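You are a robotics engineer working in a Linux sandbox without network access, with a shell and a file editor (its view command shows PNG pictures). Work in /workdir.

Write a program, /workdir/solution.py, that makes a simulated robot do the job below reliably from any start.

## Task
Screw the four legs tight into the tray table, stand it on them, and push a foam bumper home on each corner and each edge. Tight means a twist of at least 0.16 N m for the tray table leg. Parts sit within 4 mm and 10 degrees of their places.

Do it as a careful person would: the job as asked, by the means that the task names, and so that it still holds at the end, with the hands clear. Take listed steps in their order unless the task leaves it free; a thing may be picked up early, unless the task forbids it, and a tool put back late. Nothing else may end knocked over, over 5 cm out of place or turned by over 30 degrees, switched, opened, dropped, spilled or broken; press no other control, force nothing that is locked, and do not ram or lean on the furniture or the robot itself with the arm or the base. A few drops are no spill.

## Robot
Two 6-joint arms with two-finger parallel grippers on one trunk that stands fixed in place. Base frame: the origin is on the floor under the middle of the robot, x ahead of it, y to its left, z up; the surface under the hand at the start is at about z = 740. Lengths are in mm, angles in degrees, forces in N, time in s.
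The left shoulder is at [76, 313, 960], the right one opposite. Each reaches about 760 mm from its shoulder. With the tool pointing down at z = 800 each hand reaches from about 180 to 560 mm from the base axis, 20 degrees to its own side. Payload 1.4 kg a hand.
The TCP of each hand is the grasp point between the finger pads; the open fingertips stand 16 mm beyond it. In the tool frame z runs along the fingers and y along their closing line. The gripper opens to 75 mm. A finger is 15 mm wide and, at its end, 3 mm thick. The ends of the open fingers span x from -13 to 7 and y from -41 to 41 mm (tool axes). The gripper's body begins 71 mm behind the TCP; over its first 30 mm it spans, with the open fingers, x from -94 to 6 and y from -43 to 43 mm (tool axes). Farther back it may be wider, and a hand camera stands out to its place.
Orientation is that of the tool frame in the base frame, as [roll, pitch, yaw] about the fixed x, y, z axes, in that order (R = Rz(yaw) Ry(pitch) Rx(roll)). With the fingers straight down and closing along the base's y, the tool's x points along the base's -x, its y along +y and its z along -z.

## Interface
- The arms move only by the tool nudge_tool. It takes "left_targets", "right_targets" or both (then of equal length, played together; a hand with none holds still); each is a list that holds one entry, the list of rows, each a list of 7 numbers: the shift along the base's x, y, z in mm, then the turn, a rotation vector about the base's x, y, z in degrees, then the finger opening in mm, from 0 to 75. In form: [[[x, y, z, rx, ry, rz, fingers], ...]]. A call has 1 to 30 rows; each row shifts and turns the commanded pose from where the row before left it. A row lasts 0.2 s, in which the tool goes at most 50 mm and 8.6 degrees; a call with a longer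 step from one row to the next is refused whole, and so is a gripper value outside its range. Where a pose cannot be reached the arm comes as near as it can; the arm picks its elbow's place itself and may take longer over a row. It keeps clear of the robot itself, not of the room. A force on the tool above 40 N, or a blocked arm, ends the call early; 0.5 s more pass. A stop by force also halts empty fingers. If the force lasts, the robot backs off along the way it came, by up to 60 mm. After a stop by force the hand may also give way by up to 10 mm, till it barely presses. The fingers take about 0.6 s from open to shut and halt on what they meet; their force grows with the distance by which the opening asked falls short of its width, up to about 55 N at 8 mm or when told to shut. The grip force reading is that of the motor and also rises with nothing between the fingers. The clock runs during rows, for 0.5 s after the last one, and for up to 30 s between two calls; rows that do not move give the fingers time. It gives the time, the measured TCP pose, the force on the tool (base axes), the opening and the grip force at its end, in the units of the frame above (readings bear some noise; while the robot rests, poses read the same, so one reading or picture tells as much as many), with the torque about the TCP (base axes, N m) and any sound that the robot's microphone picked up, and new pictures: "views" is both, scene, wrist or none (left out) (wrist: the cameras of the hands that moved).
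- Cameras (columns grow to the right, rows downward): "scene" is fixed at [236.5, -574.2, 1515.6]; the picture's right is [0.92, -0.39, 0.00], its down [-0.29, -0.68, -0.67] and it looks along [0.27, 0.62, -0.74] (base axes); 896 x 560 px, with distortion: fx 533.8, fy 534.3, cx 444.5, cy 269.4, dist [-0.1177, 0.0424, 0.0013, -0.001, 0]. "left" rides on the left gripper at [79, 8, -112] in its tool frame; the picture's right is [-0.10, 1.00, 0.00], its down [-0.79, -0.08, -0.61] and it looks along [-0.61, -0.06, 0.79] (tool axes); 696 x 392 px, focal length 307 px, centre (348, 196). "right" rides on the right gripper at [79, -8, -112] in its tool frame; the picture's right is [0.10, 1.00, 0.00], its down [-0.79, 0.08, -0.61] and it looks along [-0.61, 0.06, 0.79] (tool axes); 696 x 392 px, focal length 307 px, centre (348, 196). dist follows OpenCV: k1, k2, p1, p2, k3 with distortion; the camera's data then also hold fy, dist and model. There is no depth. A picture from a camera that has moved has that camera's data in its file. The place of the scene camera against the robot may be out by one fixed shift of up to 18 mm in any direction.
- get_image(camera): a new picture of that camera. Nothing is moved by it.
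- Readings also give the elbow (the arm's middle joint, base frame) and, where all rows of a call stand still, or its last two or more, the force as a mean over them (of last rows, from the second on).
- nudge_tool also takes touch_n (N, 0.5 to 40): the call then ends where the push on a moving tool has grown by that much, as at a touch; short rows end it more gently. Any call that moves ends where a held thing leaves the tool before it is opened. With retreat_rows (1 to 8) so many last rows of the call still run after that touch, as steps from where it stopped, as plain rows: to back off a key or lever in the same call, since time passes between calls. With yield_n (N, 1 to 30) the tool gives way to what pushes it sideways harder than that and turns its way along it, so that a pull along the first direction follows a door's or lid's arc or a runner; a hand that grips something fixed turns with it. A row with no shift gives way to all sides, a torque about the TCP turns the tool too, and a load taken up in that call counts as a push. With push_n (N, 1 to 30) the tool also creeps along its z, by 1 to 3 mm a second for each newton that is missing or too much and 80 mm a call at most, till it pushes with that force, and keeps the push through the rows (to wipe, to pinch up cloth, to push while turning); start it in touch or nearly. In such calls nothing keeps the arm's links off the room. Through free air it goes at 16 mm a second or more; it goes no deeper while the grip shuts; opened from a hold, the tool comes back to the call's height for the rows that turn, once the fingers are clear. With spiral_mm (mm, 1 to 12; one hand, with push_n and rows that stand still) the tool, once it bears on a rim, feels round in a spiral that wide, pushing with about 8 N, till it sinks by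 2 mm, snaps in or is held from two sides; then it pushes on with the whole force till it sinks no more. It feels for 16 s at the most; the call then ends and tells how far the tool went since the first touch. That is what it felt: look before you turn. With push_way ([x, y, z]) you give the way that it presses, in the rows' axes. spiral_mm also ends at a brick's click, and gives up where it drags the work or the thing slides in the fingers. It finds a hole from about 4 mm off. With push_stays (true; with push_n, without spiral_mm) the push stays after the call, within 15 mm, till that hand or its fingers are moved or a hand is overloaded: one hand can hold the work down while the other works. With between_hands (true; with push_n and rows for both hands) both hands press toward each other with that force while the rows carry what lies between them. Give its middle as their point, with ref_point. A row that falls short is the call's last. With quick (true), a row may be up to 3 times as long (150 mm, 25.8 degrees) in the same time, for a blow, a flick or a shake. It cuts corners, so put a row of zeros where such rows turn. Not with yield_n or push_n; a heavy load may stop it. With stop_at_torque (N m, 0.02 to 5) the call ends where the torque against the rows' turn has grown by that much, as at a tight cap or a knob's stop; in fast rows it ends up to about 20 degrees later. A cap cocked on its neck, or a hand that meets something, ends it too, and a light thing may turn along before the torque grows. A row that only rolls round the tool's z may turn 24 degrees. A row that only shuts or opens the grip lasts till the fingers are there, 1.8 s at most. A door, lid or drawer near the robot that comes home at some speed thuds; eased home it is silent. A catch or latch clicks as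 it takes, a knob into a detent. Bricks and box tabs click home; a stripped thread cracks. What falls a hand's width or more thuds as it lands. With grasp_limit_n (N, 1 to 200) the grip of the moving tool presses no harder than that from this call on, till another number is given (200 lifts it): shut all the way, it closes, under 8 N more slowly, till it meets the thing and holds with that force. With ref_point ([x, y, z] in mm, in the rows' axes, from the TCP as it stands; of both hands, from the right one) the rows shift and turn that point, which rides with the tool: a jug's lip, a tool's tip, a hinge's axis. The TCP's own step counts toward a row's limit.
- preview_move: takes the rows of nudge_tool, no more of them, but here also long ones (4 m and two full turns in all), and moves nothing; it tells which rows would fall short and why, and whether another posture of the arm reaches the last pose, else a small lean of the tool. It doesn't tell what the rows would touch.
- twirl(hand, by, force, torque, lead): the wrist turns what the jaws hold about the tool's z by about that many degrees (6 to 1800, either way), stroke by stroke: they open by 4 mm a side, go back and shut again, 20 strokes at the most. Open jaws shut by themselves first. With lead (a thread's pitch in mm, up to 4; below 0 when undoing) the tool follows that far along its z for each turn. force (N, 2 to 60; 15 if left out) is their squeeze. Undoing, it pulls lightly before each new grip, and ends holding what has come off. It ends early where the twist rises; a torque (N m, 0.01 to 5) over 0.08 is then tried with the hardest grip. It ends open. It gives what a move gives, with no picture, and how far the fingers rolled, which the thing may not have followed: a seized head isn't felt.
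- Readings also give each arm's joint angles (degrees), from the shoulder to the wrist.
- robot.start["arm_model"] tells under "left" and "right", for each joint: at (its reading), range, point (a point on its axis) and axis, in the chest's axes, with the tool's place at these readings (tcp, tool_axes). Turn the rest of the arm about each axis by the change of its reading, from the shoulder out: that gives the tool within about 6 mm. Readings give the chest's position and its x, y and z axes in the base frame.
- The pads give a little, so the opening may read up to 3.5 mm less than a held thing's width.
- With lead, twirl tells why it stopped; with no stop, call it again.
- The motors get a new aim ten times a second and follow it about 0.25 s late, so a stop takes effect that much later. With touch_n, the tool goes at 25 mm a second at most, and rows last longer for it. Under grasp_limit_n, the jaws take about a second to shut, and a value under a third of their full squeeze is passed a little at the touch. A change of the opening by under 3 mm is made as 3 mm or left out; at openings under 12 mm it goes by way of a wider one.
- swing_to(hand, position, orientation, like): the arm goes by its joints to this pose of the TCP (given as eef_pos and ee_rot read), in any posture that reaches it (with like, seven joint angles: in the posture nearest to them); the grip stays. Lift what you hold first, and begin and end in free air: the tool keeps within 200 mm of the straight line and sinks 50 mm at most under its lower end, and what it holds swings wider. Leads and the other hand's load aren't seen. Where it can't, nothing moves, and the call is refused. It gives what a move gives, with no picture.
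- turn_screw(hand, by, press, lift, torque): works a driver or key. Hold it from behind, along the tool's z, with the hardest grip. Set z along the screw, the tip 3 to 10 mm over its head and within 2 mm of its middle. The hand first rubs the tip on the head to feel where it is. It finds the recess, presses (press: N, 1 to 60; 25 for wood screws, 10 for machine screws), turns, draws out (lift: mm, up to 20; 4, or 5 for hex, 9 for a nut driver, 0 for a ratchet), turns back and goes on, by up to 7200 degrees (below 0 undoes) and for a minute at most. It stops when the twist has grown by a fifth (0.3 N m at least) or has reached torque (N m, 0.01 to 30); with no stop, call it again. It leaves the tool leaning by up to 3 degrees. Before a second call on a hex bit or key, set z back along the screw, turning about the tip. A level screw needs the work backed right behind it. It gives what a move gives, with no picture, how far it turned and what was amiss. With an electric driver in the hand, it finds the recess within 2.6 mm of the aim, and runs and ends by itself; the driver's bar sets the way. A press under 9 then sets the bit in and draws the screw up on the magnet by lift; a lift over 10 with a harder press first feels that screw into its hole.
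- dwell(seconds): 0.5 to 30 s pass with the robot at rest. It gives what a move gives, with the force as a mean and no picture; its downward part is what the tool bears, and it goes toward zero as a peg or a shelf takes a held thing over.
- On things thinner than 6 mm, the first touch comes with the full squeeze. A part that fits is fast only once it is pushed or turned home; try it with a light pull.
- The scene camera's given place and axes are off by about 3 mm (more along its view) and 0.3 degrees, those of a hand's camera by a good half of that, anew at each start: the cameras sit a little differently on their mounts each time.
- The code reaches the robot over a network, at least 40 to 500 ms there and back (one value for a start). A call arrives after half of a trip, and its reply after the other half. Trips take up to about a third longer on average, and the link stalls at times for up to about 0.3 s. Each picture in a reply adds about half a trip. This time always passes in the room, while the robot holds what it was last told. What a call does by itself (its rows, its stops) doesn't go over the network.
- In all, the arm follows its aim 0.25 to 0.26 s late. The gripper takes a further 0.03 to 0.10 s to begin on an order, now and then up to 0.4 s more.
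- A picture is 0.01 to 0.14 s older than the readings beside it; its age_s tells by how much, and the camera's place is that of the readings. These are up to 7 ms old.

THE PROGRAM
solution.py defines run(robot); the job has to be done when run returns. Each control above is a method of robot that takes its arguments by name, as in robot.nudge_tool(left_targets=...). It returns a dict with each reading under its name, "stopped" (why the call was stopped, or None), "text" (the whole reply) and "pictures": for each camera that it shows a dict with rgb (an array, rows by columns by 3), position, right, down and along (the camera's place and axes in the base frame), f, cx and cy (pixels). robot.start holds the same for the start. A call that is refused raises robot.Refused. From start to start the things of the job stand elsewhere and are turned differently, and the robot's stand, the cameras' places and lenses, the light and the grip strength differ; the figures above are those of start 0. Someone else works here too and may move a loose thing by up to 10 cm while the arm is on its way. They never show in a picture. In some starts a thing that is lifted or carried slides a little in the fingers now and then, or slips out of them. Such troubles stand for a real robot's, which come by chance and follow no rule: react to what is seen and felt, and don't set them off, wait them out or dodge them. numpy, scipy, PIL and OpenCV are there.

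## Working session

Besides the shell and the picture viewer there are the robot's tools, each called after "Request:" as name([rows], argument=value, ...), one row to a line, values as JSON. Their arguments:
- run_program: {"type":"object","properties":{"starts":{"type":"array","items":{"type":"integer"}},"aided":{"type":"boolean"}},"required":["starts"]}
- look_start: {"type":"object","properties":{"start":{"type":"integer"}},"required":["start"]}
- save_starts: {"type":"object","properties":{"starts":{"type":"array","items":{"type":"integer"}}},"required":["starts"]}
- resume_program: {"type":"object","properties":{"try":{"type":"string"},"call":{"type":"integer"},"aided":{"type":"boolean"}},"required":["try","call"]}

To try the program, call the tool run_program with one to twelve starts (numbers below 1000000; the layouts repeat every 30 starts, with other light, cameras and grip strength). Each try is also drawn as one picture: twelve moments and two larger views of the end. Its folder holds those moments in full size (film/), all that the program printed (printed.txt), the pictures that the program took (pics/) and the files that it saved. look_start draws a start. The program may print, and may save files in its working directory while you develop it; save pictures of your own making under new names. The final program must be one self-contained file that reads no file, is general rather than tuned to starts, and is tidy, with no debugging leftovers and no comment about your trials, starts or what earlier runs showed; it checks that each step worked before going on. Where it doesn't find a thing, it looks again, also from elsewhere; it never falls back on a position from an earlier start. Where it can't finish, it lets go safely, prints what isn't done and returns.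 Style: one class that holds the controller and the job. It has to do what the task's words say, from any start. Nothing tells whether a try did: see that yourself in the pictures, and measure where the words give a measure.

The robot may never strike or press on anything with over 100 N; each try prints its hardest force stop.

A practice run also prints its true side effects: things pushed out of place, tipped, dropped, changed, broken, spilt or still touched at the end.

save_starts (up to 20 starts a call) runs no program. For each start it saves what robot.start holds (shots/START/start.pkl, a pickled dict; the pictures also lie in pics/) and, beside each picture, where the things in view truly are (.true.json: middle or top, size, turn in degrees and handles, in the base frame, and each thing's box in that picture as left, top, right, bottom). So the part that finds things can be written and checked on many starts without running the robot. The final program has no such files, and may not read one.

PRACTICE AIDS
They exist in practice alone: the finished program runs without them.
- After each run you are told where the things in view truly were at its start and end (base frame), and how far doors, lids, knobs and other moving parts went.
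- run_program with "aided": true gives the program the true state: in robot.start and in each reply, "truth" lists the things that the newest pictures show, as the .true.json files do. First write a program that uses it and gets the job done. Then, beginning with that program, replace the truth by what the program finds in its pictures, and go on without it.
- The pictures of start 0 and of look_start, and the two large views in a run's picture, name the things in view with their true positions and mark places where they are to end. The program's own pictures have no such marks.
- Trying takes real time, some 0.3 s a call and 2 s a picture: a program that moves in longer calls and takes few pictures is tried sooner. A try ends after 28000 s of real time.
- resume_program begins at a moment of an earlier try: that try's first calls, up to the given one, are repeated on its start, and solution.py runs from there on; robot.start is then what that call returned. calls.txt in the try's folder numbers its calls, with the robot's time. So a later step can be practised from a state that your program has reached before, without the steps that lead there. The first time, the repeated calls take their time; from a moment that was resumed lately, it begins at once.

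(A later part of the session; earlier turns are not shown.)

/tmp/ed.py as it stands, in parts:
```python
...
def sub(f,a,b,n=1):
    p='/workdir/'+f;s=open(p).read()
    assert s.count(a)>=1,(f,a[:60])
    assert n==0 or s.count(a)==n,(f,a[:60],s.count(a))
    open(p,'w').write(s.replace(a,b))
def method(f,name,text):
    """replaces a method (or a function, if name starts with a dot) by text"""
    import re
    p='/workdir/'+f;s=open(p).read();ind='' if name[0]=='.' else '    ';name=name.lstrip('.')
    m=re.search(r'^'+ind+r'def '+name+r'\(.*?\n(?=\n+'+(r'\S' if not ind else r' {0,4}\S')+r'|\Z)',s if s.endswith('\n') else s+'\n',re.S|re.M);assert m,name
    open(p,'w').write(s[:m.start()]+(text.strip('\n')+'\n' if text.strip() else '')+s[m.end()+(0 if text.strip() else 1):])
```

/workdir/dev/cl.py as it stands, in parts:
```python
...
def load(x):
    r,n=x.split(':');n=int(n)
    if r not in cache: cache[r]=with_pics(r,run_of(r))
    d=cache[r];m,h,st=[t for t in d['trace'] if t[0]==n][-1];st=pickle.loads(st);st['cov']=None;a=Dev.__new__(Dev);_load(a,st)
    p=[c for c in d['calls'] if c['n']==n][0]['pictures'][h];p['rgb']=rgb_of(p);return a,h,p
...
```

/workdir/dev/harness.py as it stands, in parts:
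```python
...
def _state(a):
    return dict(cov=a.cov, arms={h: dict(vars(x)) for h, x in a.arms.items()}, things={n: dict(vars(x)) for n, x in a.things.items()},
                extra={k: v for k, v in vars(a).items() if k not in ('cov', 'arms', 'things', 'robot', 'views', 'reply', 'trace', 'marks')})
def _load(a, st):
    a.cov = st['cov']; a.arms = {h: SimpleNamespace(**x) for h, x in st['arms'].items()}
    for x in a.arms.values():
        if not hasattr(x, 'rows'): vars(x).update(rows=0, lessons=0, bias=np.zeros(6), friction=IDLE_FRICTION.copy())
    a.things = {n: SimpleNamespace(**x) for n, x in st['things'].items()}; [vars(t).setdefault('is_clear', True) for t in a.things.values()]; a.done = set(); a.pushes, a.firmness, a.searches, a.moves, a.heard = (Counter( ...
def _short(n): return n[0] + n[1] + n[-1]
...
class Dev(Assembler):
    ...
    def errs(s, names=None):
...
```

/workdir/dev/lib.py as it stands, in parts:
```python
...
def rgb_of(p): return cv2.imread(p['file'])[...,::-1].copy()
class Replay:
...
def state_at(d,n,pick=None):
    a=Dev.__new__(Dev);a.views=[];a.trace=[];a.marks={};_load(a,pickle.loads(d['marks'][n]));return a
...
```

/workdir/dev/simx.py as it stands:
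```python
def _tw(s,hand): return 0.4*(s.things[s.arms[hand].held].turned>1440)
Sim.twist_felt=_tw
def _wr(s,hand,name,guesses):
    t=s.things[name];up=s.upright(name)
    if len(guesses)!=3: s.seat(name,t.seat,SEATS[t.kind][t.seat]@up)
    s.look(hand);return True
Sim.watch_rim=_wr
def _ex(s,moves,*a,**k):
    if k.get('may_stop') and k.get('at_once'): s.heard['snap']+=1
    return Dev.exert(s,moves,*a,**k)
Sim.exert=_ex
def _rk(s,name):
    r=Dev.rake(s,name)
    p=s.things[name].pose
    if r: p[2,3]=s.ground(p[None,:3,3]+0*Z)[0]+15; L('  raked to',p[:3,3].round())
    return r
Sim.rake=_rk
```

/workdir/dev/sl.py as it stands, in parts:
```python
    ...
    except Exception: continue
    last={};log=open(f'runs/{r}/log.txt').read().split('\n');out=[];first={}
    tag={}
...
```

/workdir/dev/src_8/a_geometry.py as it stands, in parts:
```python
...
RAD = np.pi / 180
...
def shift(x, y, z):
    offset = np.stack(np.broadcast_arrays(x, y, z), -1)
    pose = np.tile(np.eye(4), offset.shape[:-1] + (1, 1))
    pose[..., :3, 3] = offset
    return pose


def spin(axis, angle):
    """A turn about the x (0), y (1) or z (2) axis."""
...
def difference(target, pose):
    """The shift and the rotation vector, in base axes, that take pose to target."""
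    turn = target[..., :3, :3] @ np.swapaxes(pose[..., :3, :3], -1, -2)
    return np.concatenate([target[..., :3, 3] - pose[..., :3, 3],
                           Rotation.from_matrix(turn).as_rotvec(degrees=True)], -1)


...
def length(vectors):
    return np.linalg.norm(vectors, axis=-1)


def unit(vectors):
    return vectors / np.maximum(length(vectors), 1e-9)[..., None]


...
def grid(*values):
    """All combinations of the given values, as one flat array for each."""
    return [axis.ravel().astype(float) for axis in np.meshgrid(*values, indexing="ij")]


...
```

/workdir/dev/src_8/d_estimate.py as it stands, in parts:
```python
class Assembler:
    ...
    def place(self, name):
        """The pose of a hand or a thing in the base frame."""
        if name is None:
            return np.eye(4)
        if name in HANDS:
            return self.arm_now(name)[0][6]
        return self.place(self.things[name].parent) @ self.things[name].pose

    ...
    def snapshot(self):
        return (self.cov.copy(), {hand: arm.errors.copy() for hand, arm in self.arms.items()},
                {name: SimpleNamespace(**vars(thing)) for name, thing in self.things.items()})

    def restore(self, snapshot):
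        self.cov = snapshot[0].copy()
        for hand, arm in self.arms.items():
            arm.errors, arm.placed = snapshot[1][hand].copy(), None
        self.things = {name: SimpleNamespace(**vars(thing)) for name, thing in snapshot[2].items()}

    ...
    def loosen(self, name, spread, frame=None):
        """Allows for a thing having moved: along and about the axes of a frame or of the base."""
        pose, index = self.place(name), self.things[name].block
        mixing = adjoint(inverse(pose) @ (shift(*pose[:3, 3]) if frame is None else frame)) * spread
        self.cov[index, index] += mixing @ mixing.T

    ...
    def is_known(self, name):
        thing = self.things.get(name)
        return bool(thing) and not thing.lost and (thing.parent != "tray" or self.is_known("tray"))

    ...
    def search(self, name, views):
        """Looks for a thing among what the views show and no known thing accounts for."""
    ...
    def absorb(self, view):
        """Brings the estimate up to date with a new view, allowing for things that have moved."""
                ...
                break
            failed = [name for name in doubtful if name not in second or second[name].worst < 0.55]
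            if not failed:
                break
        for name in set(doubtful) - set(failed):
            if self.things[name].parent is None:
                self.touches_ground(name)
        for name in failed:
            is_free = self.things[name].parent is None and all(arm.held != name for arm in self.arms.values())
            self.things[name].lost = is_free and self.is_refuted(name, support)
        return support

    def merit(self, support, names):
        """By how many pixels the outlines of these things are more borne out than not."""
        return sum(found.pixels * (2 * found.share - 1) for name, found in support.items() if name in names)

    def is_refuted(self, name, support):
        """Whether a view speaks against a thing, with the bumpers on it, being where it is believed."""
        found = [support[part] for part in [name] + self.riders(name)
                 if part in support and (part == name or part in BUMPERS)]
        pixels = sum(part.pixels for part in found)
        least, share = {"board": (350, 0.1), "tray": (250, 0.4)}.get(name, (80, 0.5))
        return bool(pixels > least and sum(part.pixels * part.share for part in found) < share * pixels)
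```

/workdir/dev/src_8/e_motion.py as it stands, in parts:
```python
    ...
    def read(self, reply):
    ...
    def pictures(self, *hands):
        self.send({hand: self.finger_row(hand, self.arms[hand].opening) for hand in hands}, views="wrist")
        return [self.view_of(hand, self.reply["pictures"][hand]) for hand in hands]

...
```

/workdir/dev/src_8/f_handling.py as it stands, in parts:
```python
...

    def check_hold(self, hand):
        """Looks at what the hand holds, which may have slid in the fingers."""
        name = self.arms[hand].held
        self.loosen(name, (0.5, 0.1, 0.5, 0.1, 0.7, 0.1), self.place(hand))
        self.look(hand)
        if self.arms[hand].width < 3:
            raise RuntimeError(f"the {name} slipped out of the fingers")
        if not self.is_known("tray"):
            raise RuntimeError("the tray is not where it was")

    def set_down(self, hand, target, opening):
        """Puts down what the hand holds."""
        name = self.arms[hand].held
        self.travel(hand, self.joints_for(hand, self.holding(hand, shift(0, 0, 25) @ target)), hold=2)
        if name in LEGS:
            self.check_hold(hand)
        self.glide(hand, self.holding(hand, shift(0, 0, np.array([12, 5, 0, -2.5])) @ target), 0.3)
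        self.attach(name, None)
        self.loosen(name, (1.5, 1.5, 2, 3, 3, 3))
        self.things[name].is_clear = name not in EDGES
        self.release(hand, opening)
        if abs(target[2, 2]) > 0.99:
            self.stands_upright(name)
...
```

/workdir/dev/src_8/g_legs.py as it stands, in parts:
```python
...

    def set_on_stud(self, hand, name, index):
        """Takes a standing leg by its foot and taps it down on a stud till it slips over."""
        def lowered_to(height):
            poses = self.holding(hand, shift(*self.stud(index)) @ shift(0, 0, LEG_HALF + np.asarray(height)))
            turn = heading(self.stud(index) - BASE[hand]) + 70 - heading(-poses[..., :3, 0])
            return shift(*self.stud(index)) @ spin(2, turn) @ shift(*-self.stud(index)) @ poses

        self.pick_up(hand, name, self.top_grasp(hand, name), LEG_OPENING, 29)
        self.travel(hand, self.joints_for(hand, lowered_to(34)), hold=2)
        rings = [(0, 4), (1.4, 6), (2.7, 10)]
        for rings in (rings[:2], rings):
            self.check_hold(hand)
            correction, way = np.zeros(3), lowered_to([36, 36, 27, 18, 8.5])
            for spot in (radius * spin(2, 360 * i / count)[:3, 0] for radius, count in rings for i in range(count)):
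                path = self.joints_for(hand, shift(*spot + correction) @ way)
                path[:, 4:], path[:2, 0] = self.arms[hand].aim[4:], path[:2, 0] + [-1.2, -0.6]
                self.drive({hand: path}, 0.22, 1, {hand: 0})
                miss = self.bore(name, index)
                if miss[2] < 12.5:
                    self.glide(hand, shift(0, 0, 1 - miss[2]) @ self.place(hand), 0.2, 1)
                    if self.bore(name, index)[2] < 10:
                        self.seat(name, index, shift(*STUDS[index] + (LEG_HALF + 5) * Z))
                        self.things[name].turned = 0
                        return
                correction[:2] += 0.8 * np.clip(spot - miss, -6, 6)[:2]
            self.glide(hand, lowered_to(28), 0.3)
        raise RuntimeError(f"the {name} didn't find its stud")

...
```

```bash
cd /workdir; export OMP_NUM_THREADS=1; python3 - <<'E'
import glob,re,numpy as np
acc=[];taps=[]
for f in sorted(glob.glob('runs/06[346]*/log.txt')):
    L=open(f).read().split('\n')
    for i,l in enumerate(L):
        m=re.search(r'bore \[([^]]*)\]',l)
        if m:
            v=np.array(m.group(1).split(),float)
            (acc if 'MARK screw_in' in L[i+1] else taps).append((np.hypot(*v[:2]),v[2],f[5:16],l[:6]))
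for a in (acc,taps):
    print(len(a),np.percentile([x[0] for x in a],[50,90,99]),np.percentile([x[1] for x in a],[1,50,90,99]),[(round(x[0],1),)+x[1:] for x in sorted(a)[-7:]])
E
grep -hE "look .*try:[0-9]+/0\.[0-3]" runs/06[346]*/log.txt | grep -oE "try:[0-9]+/[0-9.]+/[0-9.]+!?" | tr '\n' ' '; echo; grep -hE "look .*le[1-4]:[0-9]+/[0-9.]+/[0-9.]+ le[1-4]\(" runs/06[346]*/log.txt | grep -oE "le[1-4]:[0-9]+/[0-9.]+/[0-9.]+ le[1-4]\(array\(\[[^]]*" | awk -F'[:/ ]' '$3<0.85' | sed 's/array(//; s/  */ /g' | tr '\n' ';' | cut -c1-1500; sed -n '/def snapshot/,/def fit/p' src/d_estimate.py | head -120
```

```text
129 [1.1045361  2.5630579  7.64929854] [5.728 7.6   8.2   8.844] [(np.float64(3.1), np.float64(7.2), '063_start2/', '[57 17'), (np.float64(3.2), np.float64(7.6), '064_start43', '[76 22'), (np.float64(3.3), np.float64(6.6), '064_start39', '[60 16'), (np.float64(3.5), np.float64(6.5), '064_start49', '[75 22'), (np.float64(3.5), np.float64(6.5), '066_start58', '[83 27'), (np.float64(9.3), np.float64(7.0), '066_start49', '[60 19'), (np.float64(18.4), np.float64(3.7), '064_start42', '[183 5')]
658 [ 2.19658561  4.29918198 15.77406127] [ 7.  16.2 24.8 31.1] [(np.float64(17.5), np.float64(20.1), '066_start49', '[57 18'), (np.float64(17.8), np.float64(21.9), '064_start49', '[231 7'), (np.float64(18.0), np.float64(21.6), '064_start49', '[229 7'), (np.float64(18.2), np.float64(22.7), '064_start49', '[230 7'), (np.float64(18.4), np.float64(25.9), '064_start49', '[228 7'), (np.float64(18.5), np.float64(4.8), '064_start42', '[182 5'), (np.float64(28.9), np.float64(25.8), '066_start49', '[56 18')]
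try:39/0.00/0.14 try:184/0.26/0.27 try:35/0.00/0.15 try:40/0.00/0.15 try:122/0.28/0.32 try:41/0.35/0.43 try:173/0.16/0.06 try:64/0.00/0.10 try:148/0.00/0.04 try:327/0.00/0.02! try:120/0.24/0.25 try:99/0.16/0.21 try:243/0.25/0.03 try:398/0.28/0.04 try:398/0.28/0.04 try:400/0.29/0.04 try:400/0.26/0.07 try:400/0.28/0.04 try:379/0.30/0.05 try:379/0.30/0.05 try:385/0.30/0.05 try:379/0.30/0.05 try:379/0.30/0.05 try:294/0.30/0.05 try:294/0.30/0.05 try:311/0.38/0.06 try:325/0.38/0.06 try:268/0.17/0.05 try:309/0.06/0.08! try:106/0.00/0.05 try:101/0.27/0.26 try:34/0.31/0.31 try:37/0.28/0.38 try:179/0.11/0.14 try:181/0.00/0.03 try:143/0.02/0.06 try:160/0.00/0.04 try:122/0.03/0.07 try:158/0.00/0.04 try:120/0.00/0.05 try:165/0.00/0.04 try:124/0.03/0.07 try:115/0.03/0.08 try:166/0.00/0.04 try:118/0.03/0.08 try:159/0.00/0.04 try:124/0.00/0.05 try:154/0.00/0.04 try:118/0.00/0.05 try:110/0.06/0.11 try:166/0.00/0.04 try:118/0.06/0.10 try:118/0.06/0.10 try:166/0.00/0.04 try:118/0.00/0.05 try:165/0.00/0.04 try:119/0.00/0.05 try:160/0.00/0.04 try:121/0.00/0.05 try:165/0.00/0.04 try:159/0.00/0.04 try:121/0.08/0.13 try:121/0.08/0.13 try:166/0.00/0.04 try:118/0.06/0.10 try:159/0.00/0.04 try:120/0.00/0.05 try:167/0.00/0.03 try:120/0.11/0.15 try:164/0.00/0.04 try:165/0.00/0.04 try:115/0.00/0.05 try:115/0.00/0.05 try:165/0.00/0.04 try:120/0.00/0.05 try:158/0.00/0.04 try:121/0.00/0.05 try:166/0.00/0.03 try:118/0.09/0.13 try:164/0.00/0.04 try:107/0.19/0.23 try:159/0.00/0.04 try:114/0.18/0.22 try:114/0.18/0.22 try:160/0.00/0.04 try:119/0.08/0.13 try:166/0.00/0.03 try:121/0.08/0.13 try:161/0.00/0.04 try:113/0.21/0.25 try:159/0.00/0.04 try:159/0.00/0.04 try:117/0.14/0.19 try:117/0.14/0.19 try:167/0.00/0.03 try:114/0.12/0.16 try:166/0.00/0.03 try:116/0.06/0.11 try:167/0.00/0.03 try:112/0.18/0.22 try:158/0.00/0.04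 try:160/0.00/0.04 try:115/0.23/0.27 try:105/0.26/0.30 try:368/0.03/0.05! try:31/0.00/0.16 try:36/0.00/0.15 try:38/0.35/0.27 try:167/0.18/0.19 try:33/0.00/0.16 
le3:309/0.82/0.75 le3([ 1.5, -1.5, 4. ;le3:207/0.63/0.62 le3([ 1.2, -1.1, 0.5;le2:243/0.78/0.72 le2([ 1.3, -0.8, 2.4;le3:441/0.79/0.70 le3([0.1, 0.8, 2.7;le4:330/0.82/0.75 le4([1.8, 2.2, 3.1;le4:182/0.82/0.61 le4([ 0.8, -1.4, 1.7;le4:201/0.81/0.65 le4([ 0.4, -2.9, 1.6;le4:286/0.84/0.73 le4([1. , 0.9, 3.5;le4:226/0.78/0.71 le4([ 0.2, -1.1, 1.8;le4:458/0.57/0.36 le2([ 0.5, -0.3, 1.4;le4:219/0.76/0.74 le4([ 0.5, -1.9, 1. ;le1:381/0.79/0.71 le1([1.3, 1.9, 3.3;le4:469/0.62/0.55 le1([ 1.3, -4.3, 17.1;le1:202/0.62/0.56 le1([ 1.2, -3.4, 15.4;le1:204/0.61/0.46 le1([-0.8, -1.8, 11.8;le1:212/0.74/0.72 le1([ 0.9, -2.1, 4.4;le2:243/0.82/0.82 le2([-1. , -1.9, 4.1;le3:333/0.84/0.72 le3([-0.2, 0.5, 1.2;le3:328/0.72/0.67 le3([-0.2, -0.7, 3. ;le3:205/0.68/0.69 le3([ 0.9, -1.1, 1.4;le2:229/0.77/0.73 le2([ 1.8, -2.1, 3. ;le2:315/0.60/0.57 le1([-0.8, -0.5, 5.3;le4:213/0.75/0.65 le4([1.2, 0. , 2.3;le4:225/0.70/0.62 le4([ 2.2, -4.6, 9.8;le4:238/0.82/0.77 le4([ 1.2, -2. , 4. ;le2:229/0.78/0.72 le2([ 1.2, -0.2, 3.4;le1:250/0.62/0.57 le1([ 1.3, -5.7, 14.1;le1:301/0.70/0.52 le1([ 4. , -6.1, 13.4;le1:222/0.62/0.54 le1([ 4.4, -4.8, 4.7;le1:210/0.65/0.50 le1([ 0. , -0.5, 1.7;le4:388/0.75/0.69 le4([-0.5, 1.2, 2.1;le3:425/0.61/0.34 le2([ 1.3, -1.2, 1.4;le2:235/0.75/0.67 le2([ 1.3, -1. , 1. ;le4:353/0.67/0.56 le4([0.7, 2.4, 3.5;le4:200/0.64/0.57 le4([ 0.3, -0.6, 1.6;le1:196/0.69/0.66 le1([ 1.2, -1.5, 1.9;le2:249/0.82/0.75 le2([-0.3, 0. , 4. ;le3:246/0.67/0.44 le3([ 0.4, -1.1, 0.7;le2:195/0.84/0.64 le2([-0.1,
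    def snapshot(self):
        return (self.cov.copy(), {hand: arm.errors.copy() for hand, arm in self.arms.items()},
                {name: SimpleNamespace(**vars(thing)) for name, thing in self.things.items()})

    def restore(self, snapshot):
        self.cov = snapshot[0].copy()
        for hand, arm in self.arms.items():
            arm.errors, arm.placed = snapshot[1][hand].copy(), None
        self.things = {name: SimpleNamespace(**vars(thing)) for name, thing in snapshot[2].items()}

    def put(self, name, pose, spread):
        """Takes a thing to be at this pose, whatever was believed before."""
        if name not in self.things:
            size = len(self.cov)
            self.cov = np.pad(self.cov, (0, 6))
            self.things[name] = SimpleNamespace(kind=name.rstrip(" 1234"), block=slice(size, size + 6), is_clear=True)
        thing = self.things[name]
        thing.pose, thing.parent, thing.seat, thing.lost = pose, None, None, False
        self.cov[thing.block] = self.cov[:, thing.block] = 0
        self.loosen(name, spread)

    def lose(self, name):
        """Gives up the place of a thing; under the desk, its stand-in is in nobody's way."""
        spot = self.place(name)[:2, 3] if name in self.things else self.place("board")[:2, 3]
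        self.put(name, shift(*spot, DESK - 150), np.ones(6))
        self.things[name].lost = True
        self.done.discard(name)

    def loosen(self, name, spread, frame=None):
        """Allows for a thing having moved: along and about the axes of a frame or of the base."""
        pose, index = self.place(name), self.things[name].block
        mixing = adjoint(inverse(pose) @ (shift(*pose[:3, 3]) if frame is None else frame)) * spread
        self.cov[index, index] += mixing @ mixing.T

    def attach(self, name, parent):
        """From now on the thing moves with this hand or thing, or stays where it is."""
        thing, pose = self.things[name], self.place(name)
        change = np.eye(len(self.cov))
        change[thing.block] += adjoint(inverse(pose)) @ (self.twist(thing.parent) - self.twist(parent))
        self.cov = change @ self.cov @ change.T
        thing.pose, thing.parent = inverse(self.place(parent)) @ pose, parent

    def constrain(self, name, parent, frame, twist, spread):
        """The thing lies by this twist, in the frame's axes, from where it is believed to be."""
        known = np.isfinite(spread)
        rows = adjoint(inverse(frame)) @ (self.twist(name) - self.twist(parent))
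        self.observe(rows[known], np.asarray(twist)[known], np.asarray(spread)[known])

    def ground(self, points, but=None):
        """The height of the desk, the board or the flat tray under each point."""
        local = carry(inverse(self.place("board")), points)
        level = np.where((np.abs(local[..., :2]) < BOARD_HALF).all(-1), BOARD_TOP, DESK)
        if "tray" in self.things and but != "tray" and abs(self.place("tray")[2, 2]) > 0.99:
            local, top = carry(inverse(self.place("tray")), points), self.place("tray")[2, 3] + TRAY_HALF[2]
            level = np.where((np.abs(local[..., :2]) < TRAY_HALF[:2] - 2).all(-1)
                             & (points[..., 2] > top - 8), top, level)
        return level

    def lowest(self, name):
        """The point of a thing, with what is fixed to it, that is nearest to the ground; its height."""
        points = np.concatenate([carry(self.place(part), SHAPES[self.things[part].kind].samples[:, 0])
                                 for part in [name] + self.riders(name)])
        heights = points[:, 2] - self.ground(points, name)
        return points[np.argmin(heights)], heights.min()

    def touches_ground(self, name, spread=0.4):
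        point, height = self.lowest(name)
        if abs(height) < 12:
            self.constrain(name, None, shift(*point), -height * np.r_[Z, 0, 0, 0],
                           [np.inf, np.inf, spread, np.inf, np.inf, np.inf])

    def stands_upright(self, name):
        """The thing rests on the ground with its z axis upward or downward."""
        pose = self.place(name)
        self.constrain(name, None, shift(*pose[:3, 3]),
                       np.r_[0, 0, 0, aligning(pose[:3, 2] * np.sign(pose[2, 2]), Z)],
                       [np.inf, np.inf, np.inf, 0.15, 0.15, np.inf])
        self.touches_ground(name, 0.25)

    # ------------------------------------------------------------------------------------ seeing

    def view_of(self, hand, picture):
        arm = self.arms[hand]
        rgb = picture["rgb"].astype(np.float32)
        colours = classify(rgb, arm.reference)
        colours[gripper_mask(hand, arm.width, colours.shape)] = HIDDEN
        shades = np.dstack([rgb[..., 0] - rgb[..., 1], rgb[..., 2] - rgb[..., 1], 0.35 * rgb[..., 1]])
        return SimpleNamespace(hand=hand, joints=arm.joints, lag=arm.lag, colours=colours,
                               shades=shades, light=rgb[..., 1].copy(), focal=arm.focal, centre=arm.centre,
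                               spheres=self.spheres_now(OTHER[hand]))

    def cast(self, view, pixels):
        """What each pixel should show: the thing's name, the colour and the depth."""
        camera = self.camera(view.hand)
        directions = rays(view, camera, pixels)
        depths = np.full(len(pixels), np.inf)
        names, colours = np.full(len(pixels), "", object), np.full(len(pixels), PLAIN)
        for name, thing in self.things.items():
            eye = inverse(self.drawn(name)) @ camera
            local = rays(view, eye, pixels)
            for piece in SHAPES[thing.kind].pieces:
                if piece.planes is not None and self.is_known(name):
                    depth = entry_depth(piece, eye[:3, 3], local)
                    nearer = depth < depths
                    depths[nearer], names[nearer], colours[nearer] = depth[nearer], name, piece.colour
        offsets = view.spheres[:, :3] - camera[:3, 3]
        along = unit(directions) @ offsets.T
        covered = ((length(offsets) ** 2 - along ** 2 < (view.spheres[:, 3] + 6) ** 2) & (along > 0)
                   & (along < (depths * length(directions))[:, None])).any(1)
        names[covered], colours[covered] = "", HIDDEN
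        return names, colours, depths

    def outlines(self, view, names):
        """The parts of the things' outlines that nothing hides and that stand out in colour."""
        camera = self.camera(view.hand)
        whole = {name: silhouette(view, camera, SHAPES[self.things[name].kind], self.drawn(name))
                 for name in names}
        probes = [project(view, camera, carry(self.drawn(name), points))[:, None]
                  + normals[:, None] * np.array([[-1.5], [1.5], [4.0]])
                  for name, (points, normals, _, _) in whole.items()]
```

```bash
cd /workdir; cat dev/lib.py | head -70; cat dev/sim.py | head -90; sed -n '/^def hand_spheres/,/^def arm_sph/p;/^def gap_to_kind/,/^def /p;/^def tip_height/,/^def /p' src/*.py | head -70
```

```text
import sys,pickle,json,time,glob,os
os.chdir('/tmp')
src=''.join(open(f).read() for f in sorted(glob.glob('/workdir/'+os.environ.get('SRC','src')+'/[a-y]_*.py')))+open('/workdir/dev/harness.py').read()
exec(src)
os.chdir('/workdir')
def L(*a): 
    if VERB: print(*a)
VERB=False
def run_of(r): return pickle.load(open(f'/workdir/runs/{r}/trace.pkl','rb'))
def with_pics(r,d):
    files=sorted(glob.glob(f'/workdir/runs/{r}/pics/*_*.png'),key=lambda f:int(os.path.basename(f).split('_')[0]))
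    byhand={h:[f for f in files if f.endswith(h+'.png') and not os.path.basename(f).startswith('000')] for h in HANDS+('scene',)}
    for c in d['calls'][::-1]:
        for h,p in c['pictures'].items():
            if byhand[h]: p['file']=byhand[h].pop()
    return d
def rgb_of(p): return cv2.imread(p['file'])[...,::-1].copy()
class Replay:
    class Refused(Exception): pass
    def __init__(s,r):
        s.d=with_pics(r,run_of(r));s.start=s.d['start'];s.i=0
    def __getattr__(s,name):
        def call(**k):
            c=dict(s.d['calls'][s.i]);s.i+=1
            assert c['call'][0]==name
            c['pictures']={h:dict(p,rgb=rgb_of(p)) for h,p in c['pictures'].items()}
            return c
        return call
def state_at(d,n,pick=None):
    a=Dev.__new__(Dev);a.views=[];a.trace=[];a.marks={};_load(a,pickle.loads(d['marks'][n]));return a
def all_truth(d,upto=10**9):
    T={}
    for c in [d['start']]+[c for c in d['calls'] if c['n']<=upto]:
        for t in c.get('truth') or []: T[t['name'],tuple(np.round(np.array(t['centre'])/8))]=t
    return list(T.values())
def compare(a,T):
    B=[t for t in T if 'board' in t['name']][0];b=a.place('board');Bt=shift(*B['centre'][:2],746)@spin(2,wrapped(B['yaw']+90,180));out=[]
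    for n in PARTS+['leaflet']:
        if n not in a.things or a.things[n].lost: out.append(f'{_short(n)}:MISSING');continue
        k=a.things[n].kind;M=Bt@inverse(b)@a.place(n);c=_centre(k,M)
        if k=='leaflet': c=M[:3,3]+[0,0,133]
        TT=[t for t in T if t['name']==_NAMES.get(k,'tray table leaflet')]
        if not TT: continue
        t=min(TT,key=lambda t:length(c-t['centre']));e=c-t['centre']
        if k=='leg':
            tilt=np.degrees(np.arccos(M[2,2]));ang=wrapped(heading(M[:3,2])-t['yaw']+90) if 10<t['tilt']<170 else 0
            out.append(f"{_short(n)}:{e[0]:.0f},{e[1]:.0f},{e[2]:.0f}/{tilt-t['tilt']:.0f}")
        elif k in('long bumper','short bumper'):
            if length(e)>2.5 or M[1,1]<.99: out.append(f"{_short(n)}:{e.round(0)} slot {M[:3,1].round(1)}")
        elif length(e)>(2.5 if k!='leaflet' else 12): out.append(f"{_short(n)}:{e.round(0)}")
    return ' '.join(out)+f" board {(b[:2,3]-Bt[:2,3]).round(0)}"
def overlay(a,view,rgb,sc=2):
    im=cv2.resize(np.clip(rgb[...,::-1]*1.2,0,255).astype(np.uint8),None,fx=sc,fy=sc,interpolation=cv2.INTER_CUBIC)
    cam=a.camera(view.hand)
    for name,(P,n,col,sp,by) in a.outlines(view,[k for k,t in a.things.items() if not t.lost]).items():
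        px=project(view,cam,carry(a.drawn(name),P));d,f=find_edges(view,px,n,col,by,np.full(len(P),2.6))
        for u,ok in zip(px,f&(np.abs(d)<1.6)): cv2.circle(im,(int((u[0]+.5)*sc),int((u[1]+.5)*sc)),1,(0,255,0) if ok else (0,0,255),-1)
    return im
"""sim.py MAIN state...   (state: start number of /tmp/sv, or run:call) kinematic dry run without pictures"""
exec(open('/workdir/dev/lib.py').read())
VERB='-v' in sys.argv
import collections
class Fake:
    class Refused(Exception): pass
    def __init__(s,a): s.a=a
    def __getattr__(s,name):
        def call(**k):
            _REC.n+=1;_REC.t+=.6;d=collections.defaultdict(lambda:[0,0,0]);d['stopped']=None;d['text']=''
            if _REC.n>3000: raise SystemExit('too many calls')
            for h in HANDS:
                arm=s.a.arms[h];d[h+'_joint angles']=to_readings(h,arm.aim);d[h+'_grip_width']=max(arm.opening,s.a.fake_width.get(h,0) if arm.opening<1 else 0)
                for r in k.get(h+'_targets',[[]])[0]: assert max(length(np.array(r[:3]))/50,length(np.array(r[3:6]))/8.6)<=(3 if k.get('quick') else 1),r
            _REC.t+=.2*max(len(k.get(h+'_targets',[[]])[0]) for h in HANDS)
            return d
        return call
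class Sim(Dev):
    def look(s,hand):
        s.pics+=1;_REC.n+=1;_REC.t+=1.1
        return {n:SimpleNamespace(pixels=300,share=1,worst=1) for n in s.things}
    def pictures(s,*hands):
        s.pics+=len(hands);_REC.n+=1;_REC.t+=1.1;return list(hands)
    def absorb(s,view): return {n:SimpleNamespace(pixels=300,share=1,worst=1) for n in s.things}
    def survey(s): pass
    def clasp(s,hand,name,width,*a,**k):
        s.fake_width[hand]=width-1;return super().clasp(hand,name,width,*a,**k)
    def check_slot(s,name): s.things[name].is_clear=True
    def learn_friction(s,*a): pass
def sim_state(x):
    a=Sim.__new__(Sim);a.views=[];a.trace=[];a.marks={}
    if ':' in x: r,n=x.split(':');_load(a,pickle.loads(run_of(r)['marks'][int(n)]))
    else: _load(a,pickle.load(open(f'/workdir/dev/sv/sv{x}.pkl','rb')))
    a.robot=Fake(a);a.pics=0;a.fake_width={h:x.width for h,x in a.arms.items() if x.held}
    for arm in a.arms.values(): arm.size=(392,696);arm.focal=307;arm.centre=np.array([347.5,195.5])
    return a
_REC=SimpleNamespace(n=0,t=0,truth=None)
if os.path.exists('/workdir/dev/simx.py'): exec(open('/workdir/dev/simx.py').read())
if __name__=='__main__' and sys.argv[0].endswith('sim.py'):
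    exec(open(f'/workdir/dev/{sys.argv[1]}.py').read())
    for x in [x for x in sys.argv[2:] if x!='-v']:
        a=sim_state(x);_REC.n=_REC.t=0;t=time.time()
        try: main(a)
        except BaseException: print(_tb.format_exc()[-900:])
        print('==',x,'calls',_REC.n,'pics',a.pics,'t',round(_REC.t),'cpu',round(time.time()-t),flush=True)
def hand_spheres(opening):
    """The spheres, as rows of place and radius, that cover a hand; the fingers' come first."""
    x, z, radius = FINGER_SPHERES.T
    return np.concatenate([np.c_[x, side * (opening / 2 + radius), z, radius] for side in (-1, 1)]
                          + [BODY_SPHERES])


def arm_spheres(frames, opening):
def tip_height(poses, opening):
    """The height at which the fingers end."""
    spheres = placed_spheres(poses, hand_spheres(opening)[:2 * len(FINGER_SPHERES)])
    return (spheres[..., 2] - spheres[..., 3]).min(-1)


def gap_to_kind(kind, poses, opening):
def gap_to_kind(kind, poses, opening):
    """The distance of a hand at these poses from a thing of this kind that lies at the origin."""
    spheres = placed_spheres(poses, hand_spheres(opening))
    return np.min([gap_to(part, np.eye(4), spheres) for part in SHAPES[kind].solids], (0, 2))


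def bumper_grasps(kind):
```

```bash
cd /workdir; export OMP_NUM_THREADS=1; grep -E "look .*try:(2[5-9]|3[0-9]|4[0-9])[0-9]/0\.[0-3]" runs/06[346]*/log.txt | cut -c6-110 | awk '{k=$1; if(!(k in s)){s[k]=1; print}}'; cp -r src dev/src_9; cat > dev/holds.py <<'E'
"""collects the state before each check_hold"""
exec(open('/workdir/dev/lib.py').read())
class Got(Exception): pass
out=[]
for r in sorted(glob.glob('/workdir/runs/06[46]*')):
    r=os.path.basename(r);log=open(f'runs/{r}/log.txt').read().split('\n');R=None
    for i,l in enumerate(log):
        if 'MARK set_on_stud' not in l: continue
        look=[x for x in log[i:i+14] if ' look ' in x and ' le' in x and '(array' in x and 'bod(' not in x]
        if not look: continue
        import re
        m=re.search(r'le\d:(\d+)/([\d.]+)/([\d.]+) .*?le\d\(array\(\[([^]]*)',look[0])
        if not m: continue
        err=np.array(m.group(4).split(','),float)
        if float(m.group(2))>.7 and length(err)<6 and (i%5): continue
        n=int(l[1:].split()[0]);w=l.split('set_on_stud ')[1].split()
        R=R or Replay(r);R.i=n;_REC=SimpleNamespace(n=n,t=0,truth=None)
        a=state_at(R.d,n);a.robot=R;a.reply=R.d['calls'][n-1]
        def ch(hand):
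            raise Got
        a.check_hold=ch
        try: a.set_on_stud(w[0],'leg '+w[2],int(w[3]))
        except Got:
            c=R.d['calls'][R.i]
            if c['pictures']:
                del a.check_hold;out.append((r,R.i,w[0],pickle.dumps(_state(a)),c,m.group(2),err))
            else: print('out of step',r,n)
        except Exception as e: print('fail',r,n,repr(e)[:60])
pickle.dump(out,open('dev/holds.pkl','wb'));print(len(out))
E
time python3 dev/holds.py
```

```text
064_start37/log.txt:[432 1213]   look right innov 1.5 0.54 bod:627/0.00/0.01 try:327/0.00/0.02! lo1:435/0
066_start43/log.txt:[469 1364]   look left innov 2.1 0.79 bod:140/0.42/0.44 try:398/0.28/0.04 lo1:133/0.4
066_start43/log.txt:[471 1375]   look left innov 0.4 0.11 bod:116/0.51/0.53 try:379/0.30/0.05 lo1:134/0.4
066_start43/log.txt:[478 1408]   look left innov 0.2 0.07 bod:152/0.40/0.42 try:294/0.30/0.05 lo2:443/0.0
066_start43/log.txt:[506 1495]   look left innov 1.2 0.51 try:309/0.06/0.08! co1:387/0.29/0.10 co3:452/0.
066_start52/log.txt:[685 1910]   look right innov 0.7 0.25 bod:395/0.71/0.51 try:368/0.03/0.05! lo1:100/0
18
real	0m18.496s
user	0m18.112s
sys	0m0.293s
```

```bash
cd /workdir; export OMP_NUM_THREADS=1; python3 - <<'E'
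exec(open('/workdir/dev/ed.py').read())
method('src/f_handling.py','check_hold','''    def check_hold(self, hand):
        """Looks at the leg in the hand, which may have slid and swung in the fingers; tells by how much."""
        name, view = self.arms[hand].held, self.pictures(hand)[0]
        if self.arms[hand].width < 3:
            raise RuntimeError(f"the {name} slipped out of the fingers")
        before, results, held = self.snapshot(), [], self.things[name].pose
        down = unit(-self.place(hand)[2, :3] * [1, 0, 1])
        for slide, swing in [(0, 0), *zip(*grid((4, 16, 28), (0, -10, 10)))]:
            self.restore(before)
            self.things[name].pose = spin(1, swing) @ shift(*slide * down) @ held
            spread = (2, 0.1, 5, 0.1, 4, 0.1) if slide else (0.5, 0.1, 0.5, 0.1, 0.7, 0.1)
            self.loosen(name, spread, self.place(hand))
            support = self.absorb(view)
            results.append((self.merit(support, [name]) - 45 * bool(slide), self.snapshot()))
            if not slide and (name not in support or support[name].share > 0.8):
                break
        L("   hold", [round(result[0]) for result in results])
        self.restore(max(results, key=lambda result: result[0])[1])
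        if not self.is_known("tray"):
            raise RuntimeError("the tray is not where it was")
        return difference(self.things[name].pose, held)
''')
sub('src/d_estimate.py','''            is_free = self.things[name].parent is None and all(arm.held != name for arm in self.arms.values())
            self.things[name].lost = is_free and self.is_refuted(name, support)''','''            self.things[name].lost = self.things[name].parent is None and self.is_refuted(name, support)''')
E
cat > dev/holds2.py <<'E'
exec(open('/workdir/dev/lib.py').read())
_REC=SimpleNamespace(n=0,t=0,truth=None)
def L(*a):
    if 'hold' in a[0]: print('   ',*a[1:],end=' ')
for r,n,hand,st,c,share,err in pickle.load(open('dev/holds.pkl','rb')):
    a=Dev.__new__(Dev);a.views=[];a.trace=[];a.marks={};_load(a,pickle.loads(st));_REC.truth=c['truth']
    c=dict(c,pictures={h:dict(p,rgb=rgb_of(p)) for h,p in c['pictures'].items()})
    a.robot=SimpleNamespace(nudge_tool=lambda **k:c);name=a.arms[hand].held;t=time.time()
    d=a.check_hold(hand)
    print(r,n,share,err,'->',a.errs([name])[_short(name)][::2],round(np.arccos(a.place(name)[2,2])/RAD),d,round(time.time()-t,1))
E
python3 dev/holds2.py | sed 's/array//; s/  */ /g'
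```

```text
 [73, 12, -58, -89, -28, -49, -128, -50, -57, -185] 064_start30 289 0.69 [ 1.2 -1.5 1.9] -> (([ 1.2, -1.5, 1.9]), 0) 0 [-0.4 -0.6 -0.7 0.6 -0.3 0. ] 2.3
 [159] 064_start37 104 0.68 [ 0.6 -1.6 1.9] -> (([ 0.6, -1.6, 1.9]), 0) 1 [ 0.6 -0.5 -0.8 0.4 -0.6 0. ] 0.1
 [199] 064_start39 104 0.92 [ 1.2 -2.5 3. ] -> (([ 1.2, -2.5, 3. ]), 1) 1 [ 0.1 -0.7 -2.2 0.8 -1. 0. ] 0.1
 [267] 064_start39 206 1.00 [-2. 0.2 2.8] -> (([-2. , 0.2, 2.8]), 2) 1 [ 1.4 0.8 -0.6 -0.6 0.8 0. ] 0.2
 [220] 064_start39 302 0.96 [-0.8 -0.5 2.6] -> (([-0.8, -0.5, 2.6]), 0) 1 [ 0.8 -0.3 -2. 0.6 -0.8 0. ] 0.2
 [88, 42, 43, -35, -43, -13, -142, -27, -25, -131] 064_start42 65 0.71 [ 1.4 -0.3 1.2] -> (([ 1.4, -0.3, 1.2]), 2) 2 [-1.6 0.3 0.1 -0.1 -1.7 -0. ] 4.0
 [175] 064_start42 108 0.92 [-1. -0.2 2. ] -> (([-1. , -0.2, 2. ]), 1) 1 [ 0.9 0. -1.1 -0.3 -0.8 -0. ] 0.3
 [229] 064_start42 312 0.44 [-0.4 -1.3 1. ] -> (([-0.4, -1.3, 1. ]), 0) 1 [ 0.9 0.2 -0.9 -0.2 -0.8 -0. ] 0.2
 [208] 064_start49 69 0.94 [-0.1 -2.5 2.6] -> (([-0.1, -2.5, 2.6]), 0) 0 [ 0.9 -0.5 -1.2 0.5 -0.7 -0. ] 0.1
 [212] 064_start49 131 0.94 [-0.1 -2.2 2.7] -> (([-0.1, -2.2, 2.7]), 1) 1 [ 1.4 -0.2 -1. 0.2 -0.6 0. ] 0.1
 [30, 92, 46, 26, 16, 77, -4, 9, 73, 123] 064_start49 222 0.56 [-1.7 -4.6 28.3] -> (([-1. , -0.4, 4.1]), 5) 5 [-1.4 3.3 24.2 -3.5 -1.6 4. ] 4.5
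 [-39, -109, -52, -220, -42, 76, -130, 35, 81, -76] 066_start49 54 0.38 [ -0.7 -17.5 31.6] -> (([ 0.7, -4.7, 4.4]), 13) 12 [-12.7 0.4 27.3 -0.4 -11.8 -0. ] 2.6
 [240] 066_start52 39 0.98 [-1.3 -1.1 2.7] -> (([-1.3, -1.1, 2.7]), 0) 1 [-0.6 -0.1 -2.7 -0.1 -0.7 0. ] 0.2
 [164] 066_start54 60 0.86 [ 1.1 -3.6 2.7] -> (([ 1.1, -3.6, 2.7]), 0) 1 [-0.7 -0.5 -0.9 0.8 -0.7 0. ] 0.1
 [235] 066_start54 102 0.98 [-0.7 -1.1 2.8] -> (([-0.7, -1.1, 2.8]), 1) 1 [-0.2 0.6 -0.5 -0.4 -0.9 -0. ] 0.2
 [130] 066_start54 180 0.50 [ 0.8 -1. 2. ] -> (([ 0.8, -1. , 2. ]), 1) 1 [ 0.9 -0.6 -1.2 0.8 -0.8 0. ] 0.1
 [218] 066_start55 163 0.59 [-0.7 -1.3 2. ] -> (([-0.7, -1.3, 2. ]), 0) 1 [ 0.8 -0.1 -1.5 0.2 -0.6 0. ] 0.2
 [1, -26, -46, -71, 70, -2, -113, -54, -135, -234] 066_start58 53 0.50 [-0.2 -1.1 0.6] -> (([-1.1, 2.6, -5.7]), 1) 3 [-3.6 0.5 6.7 1.1 2.5 0.8] 2.4
```

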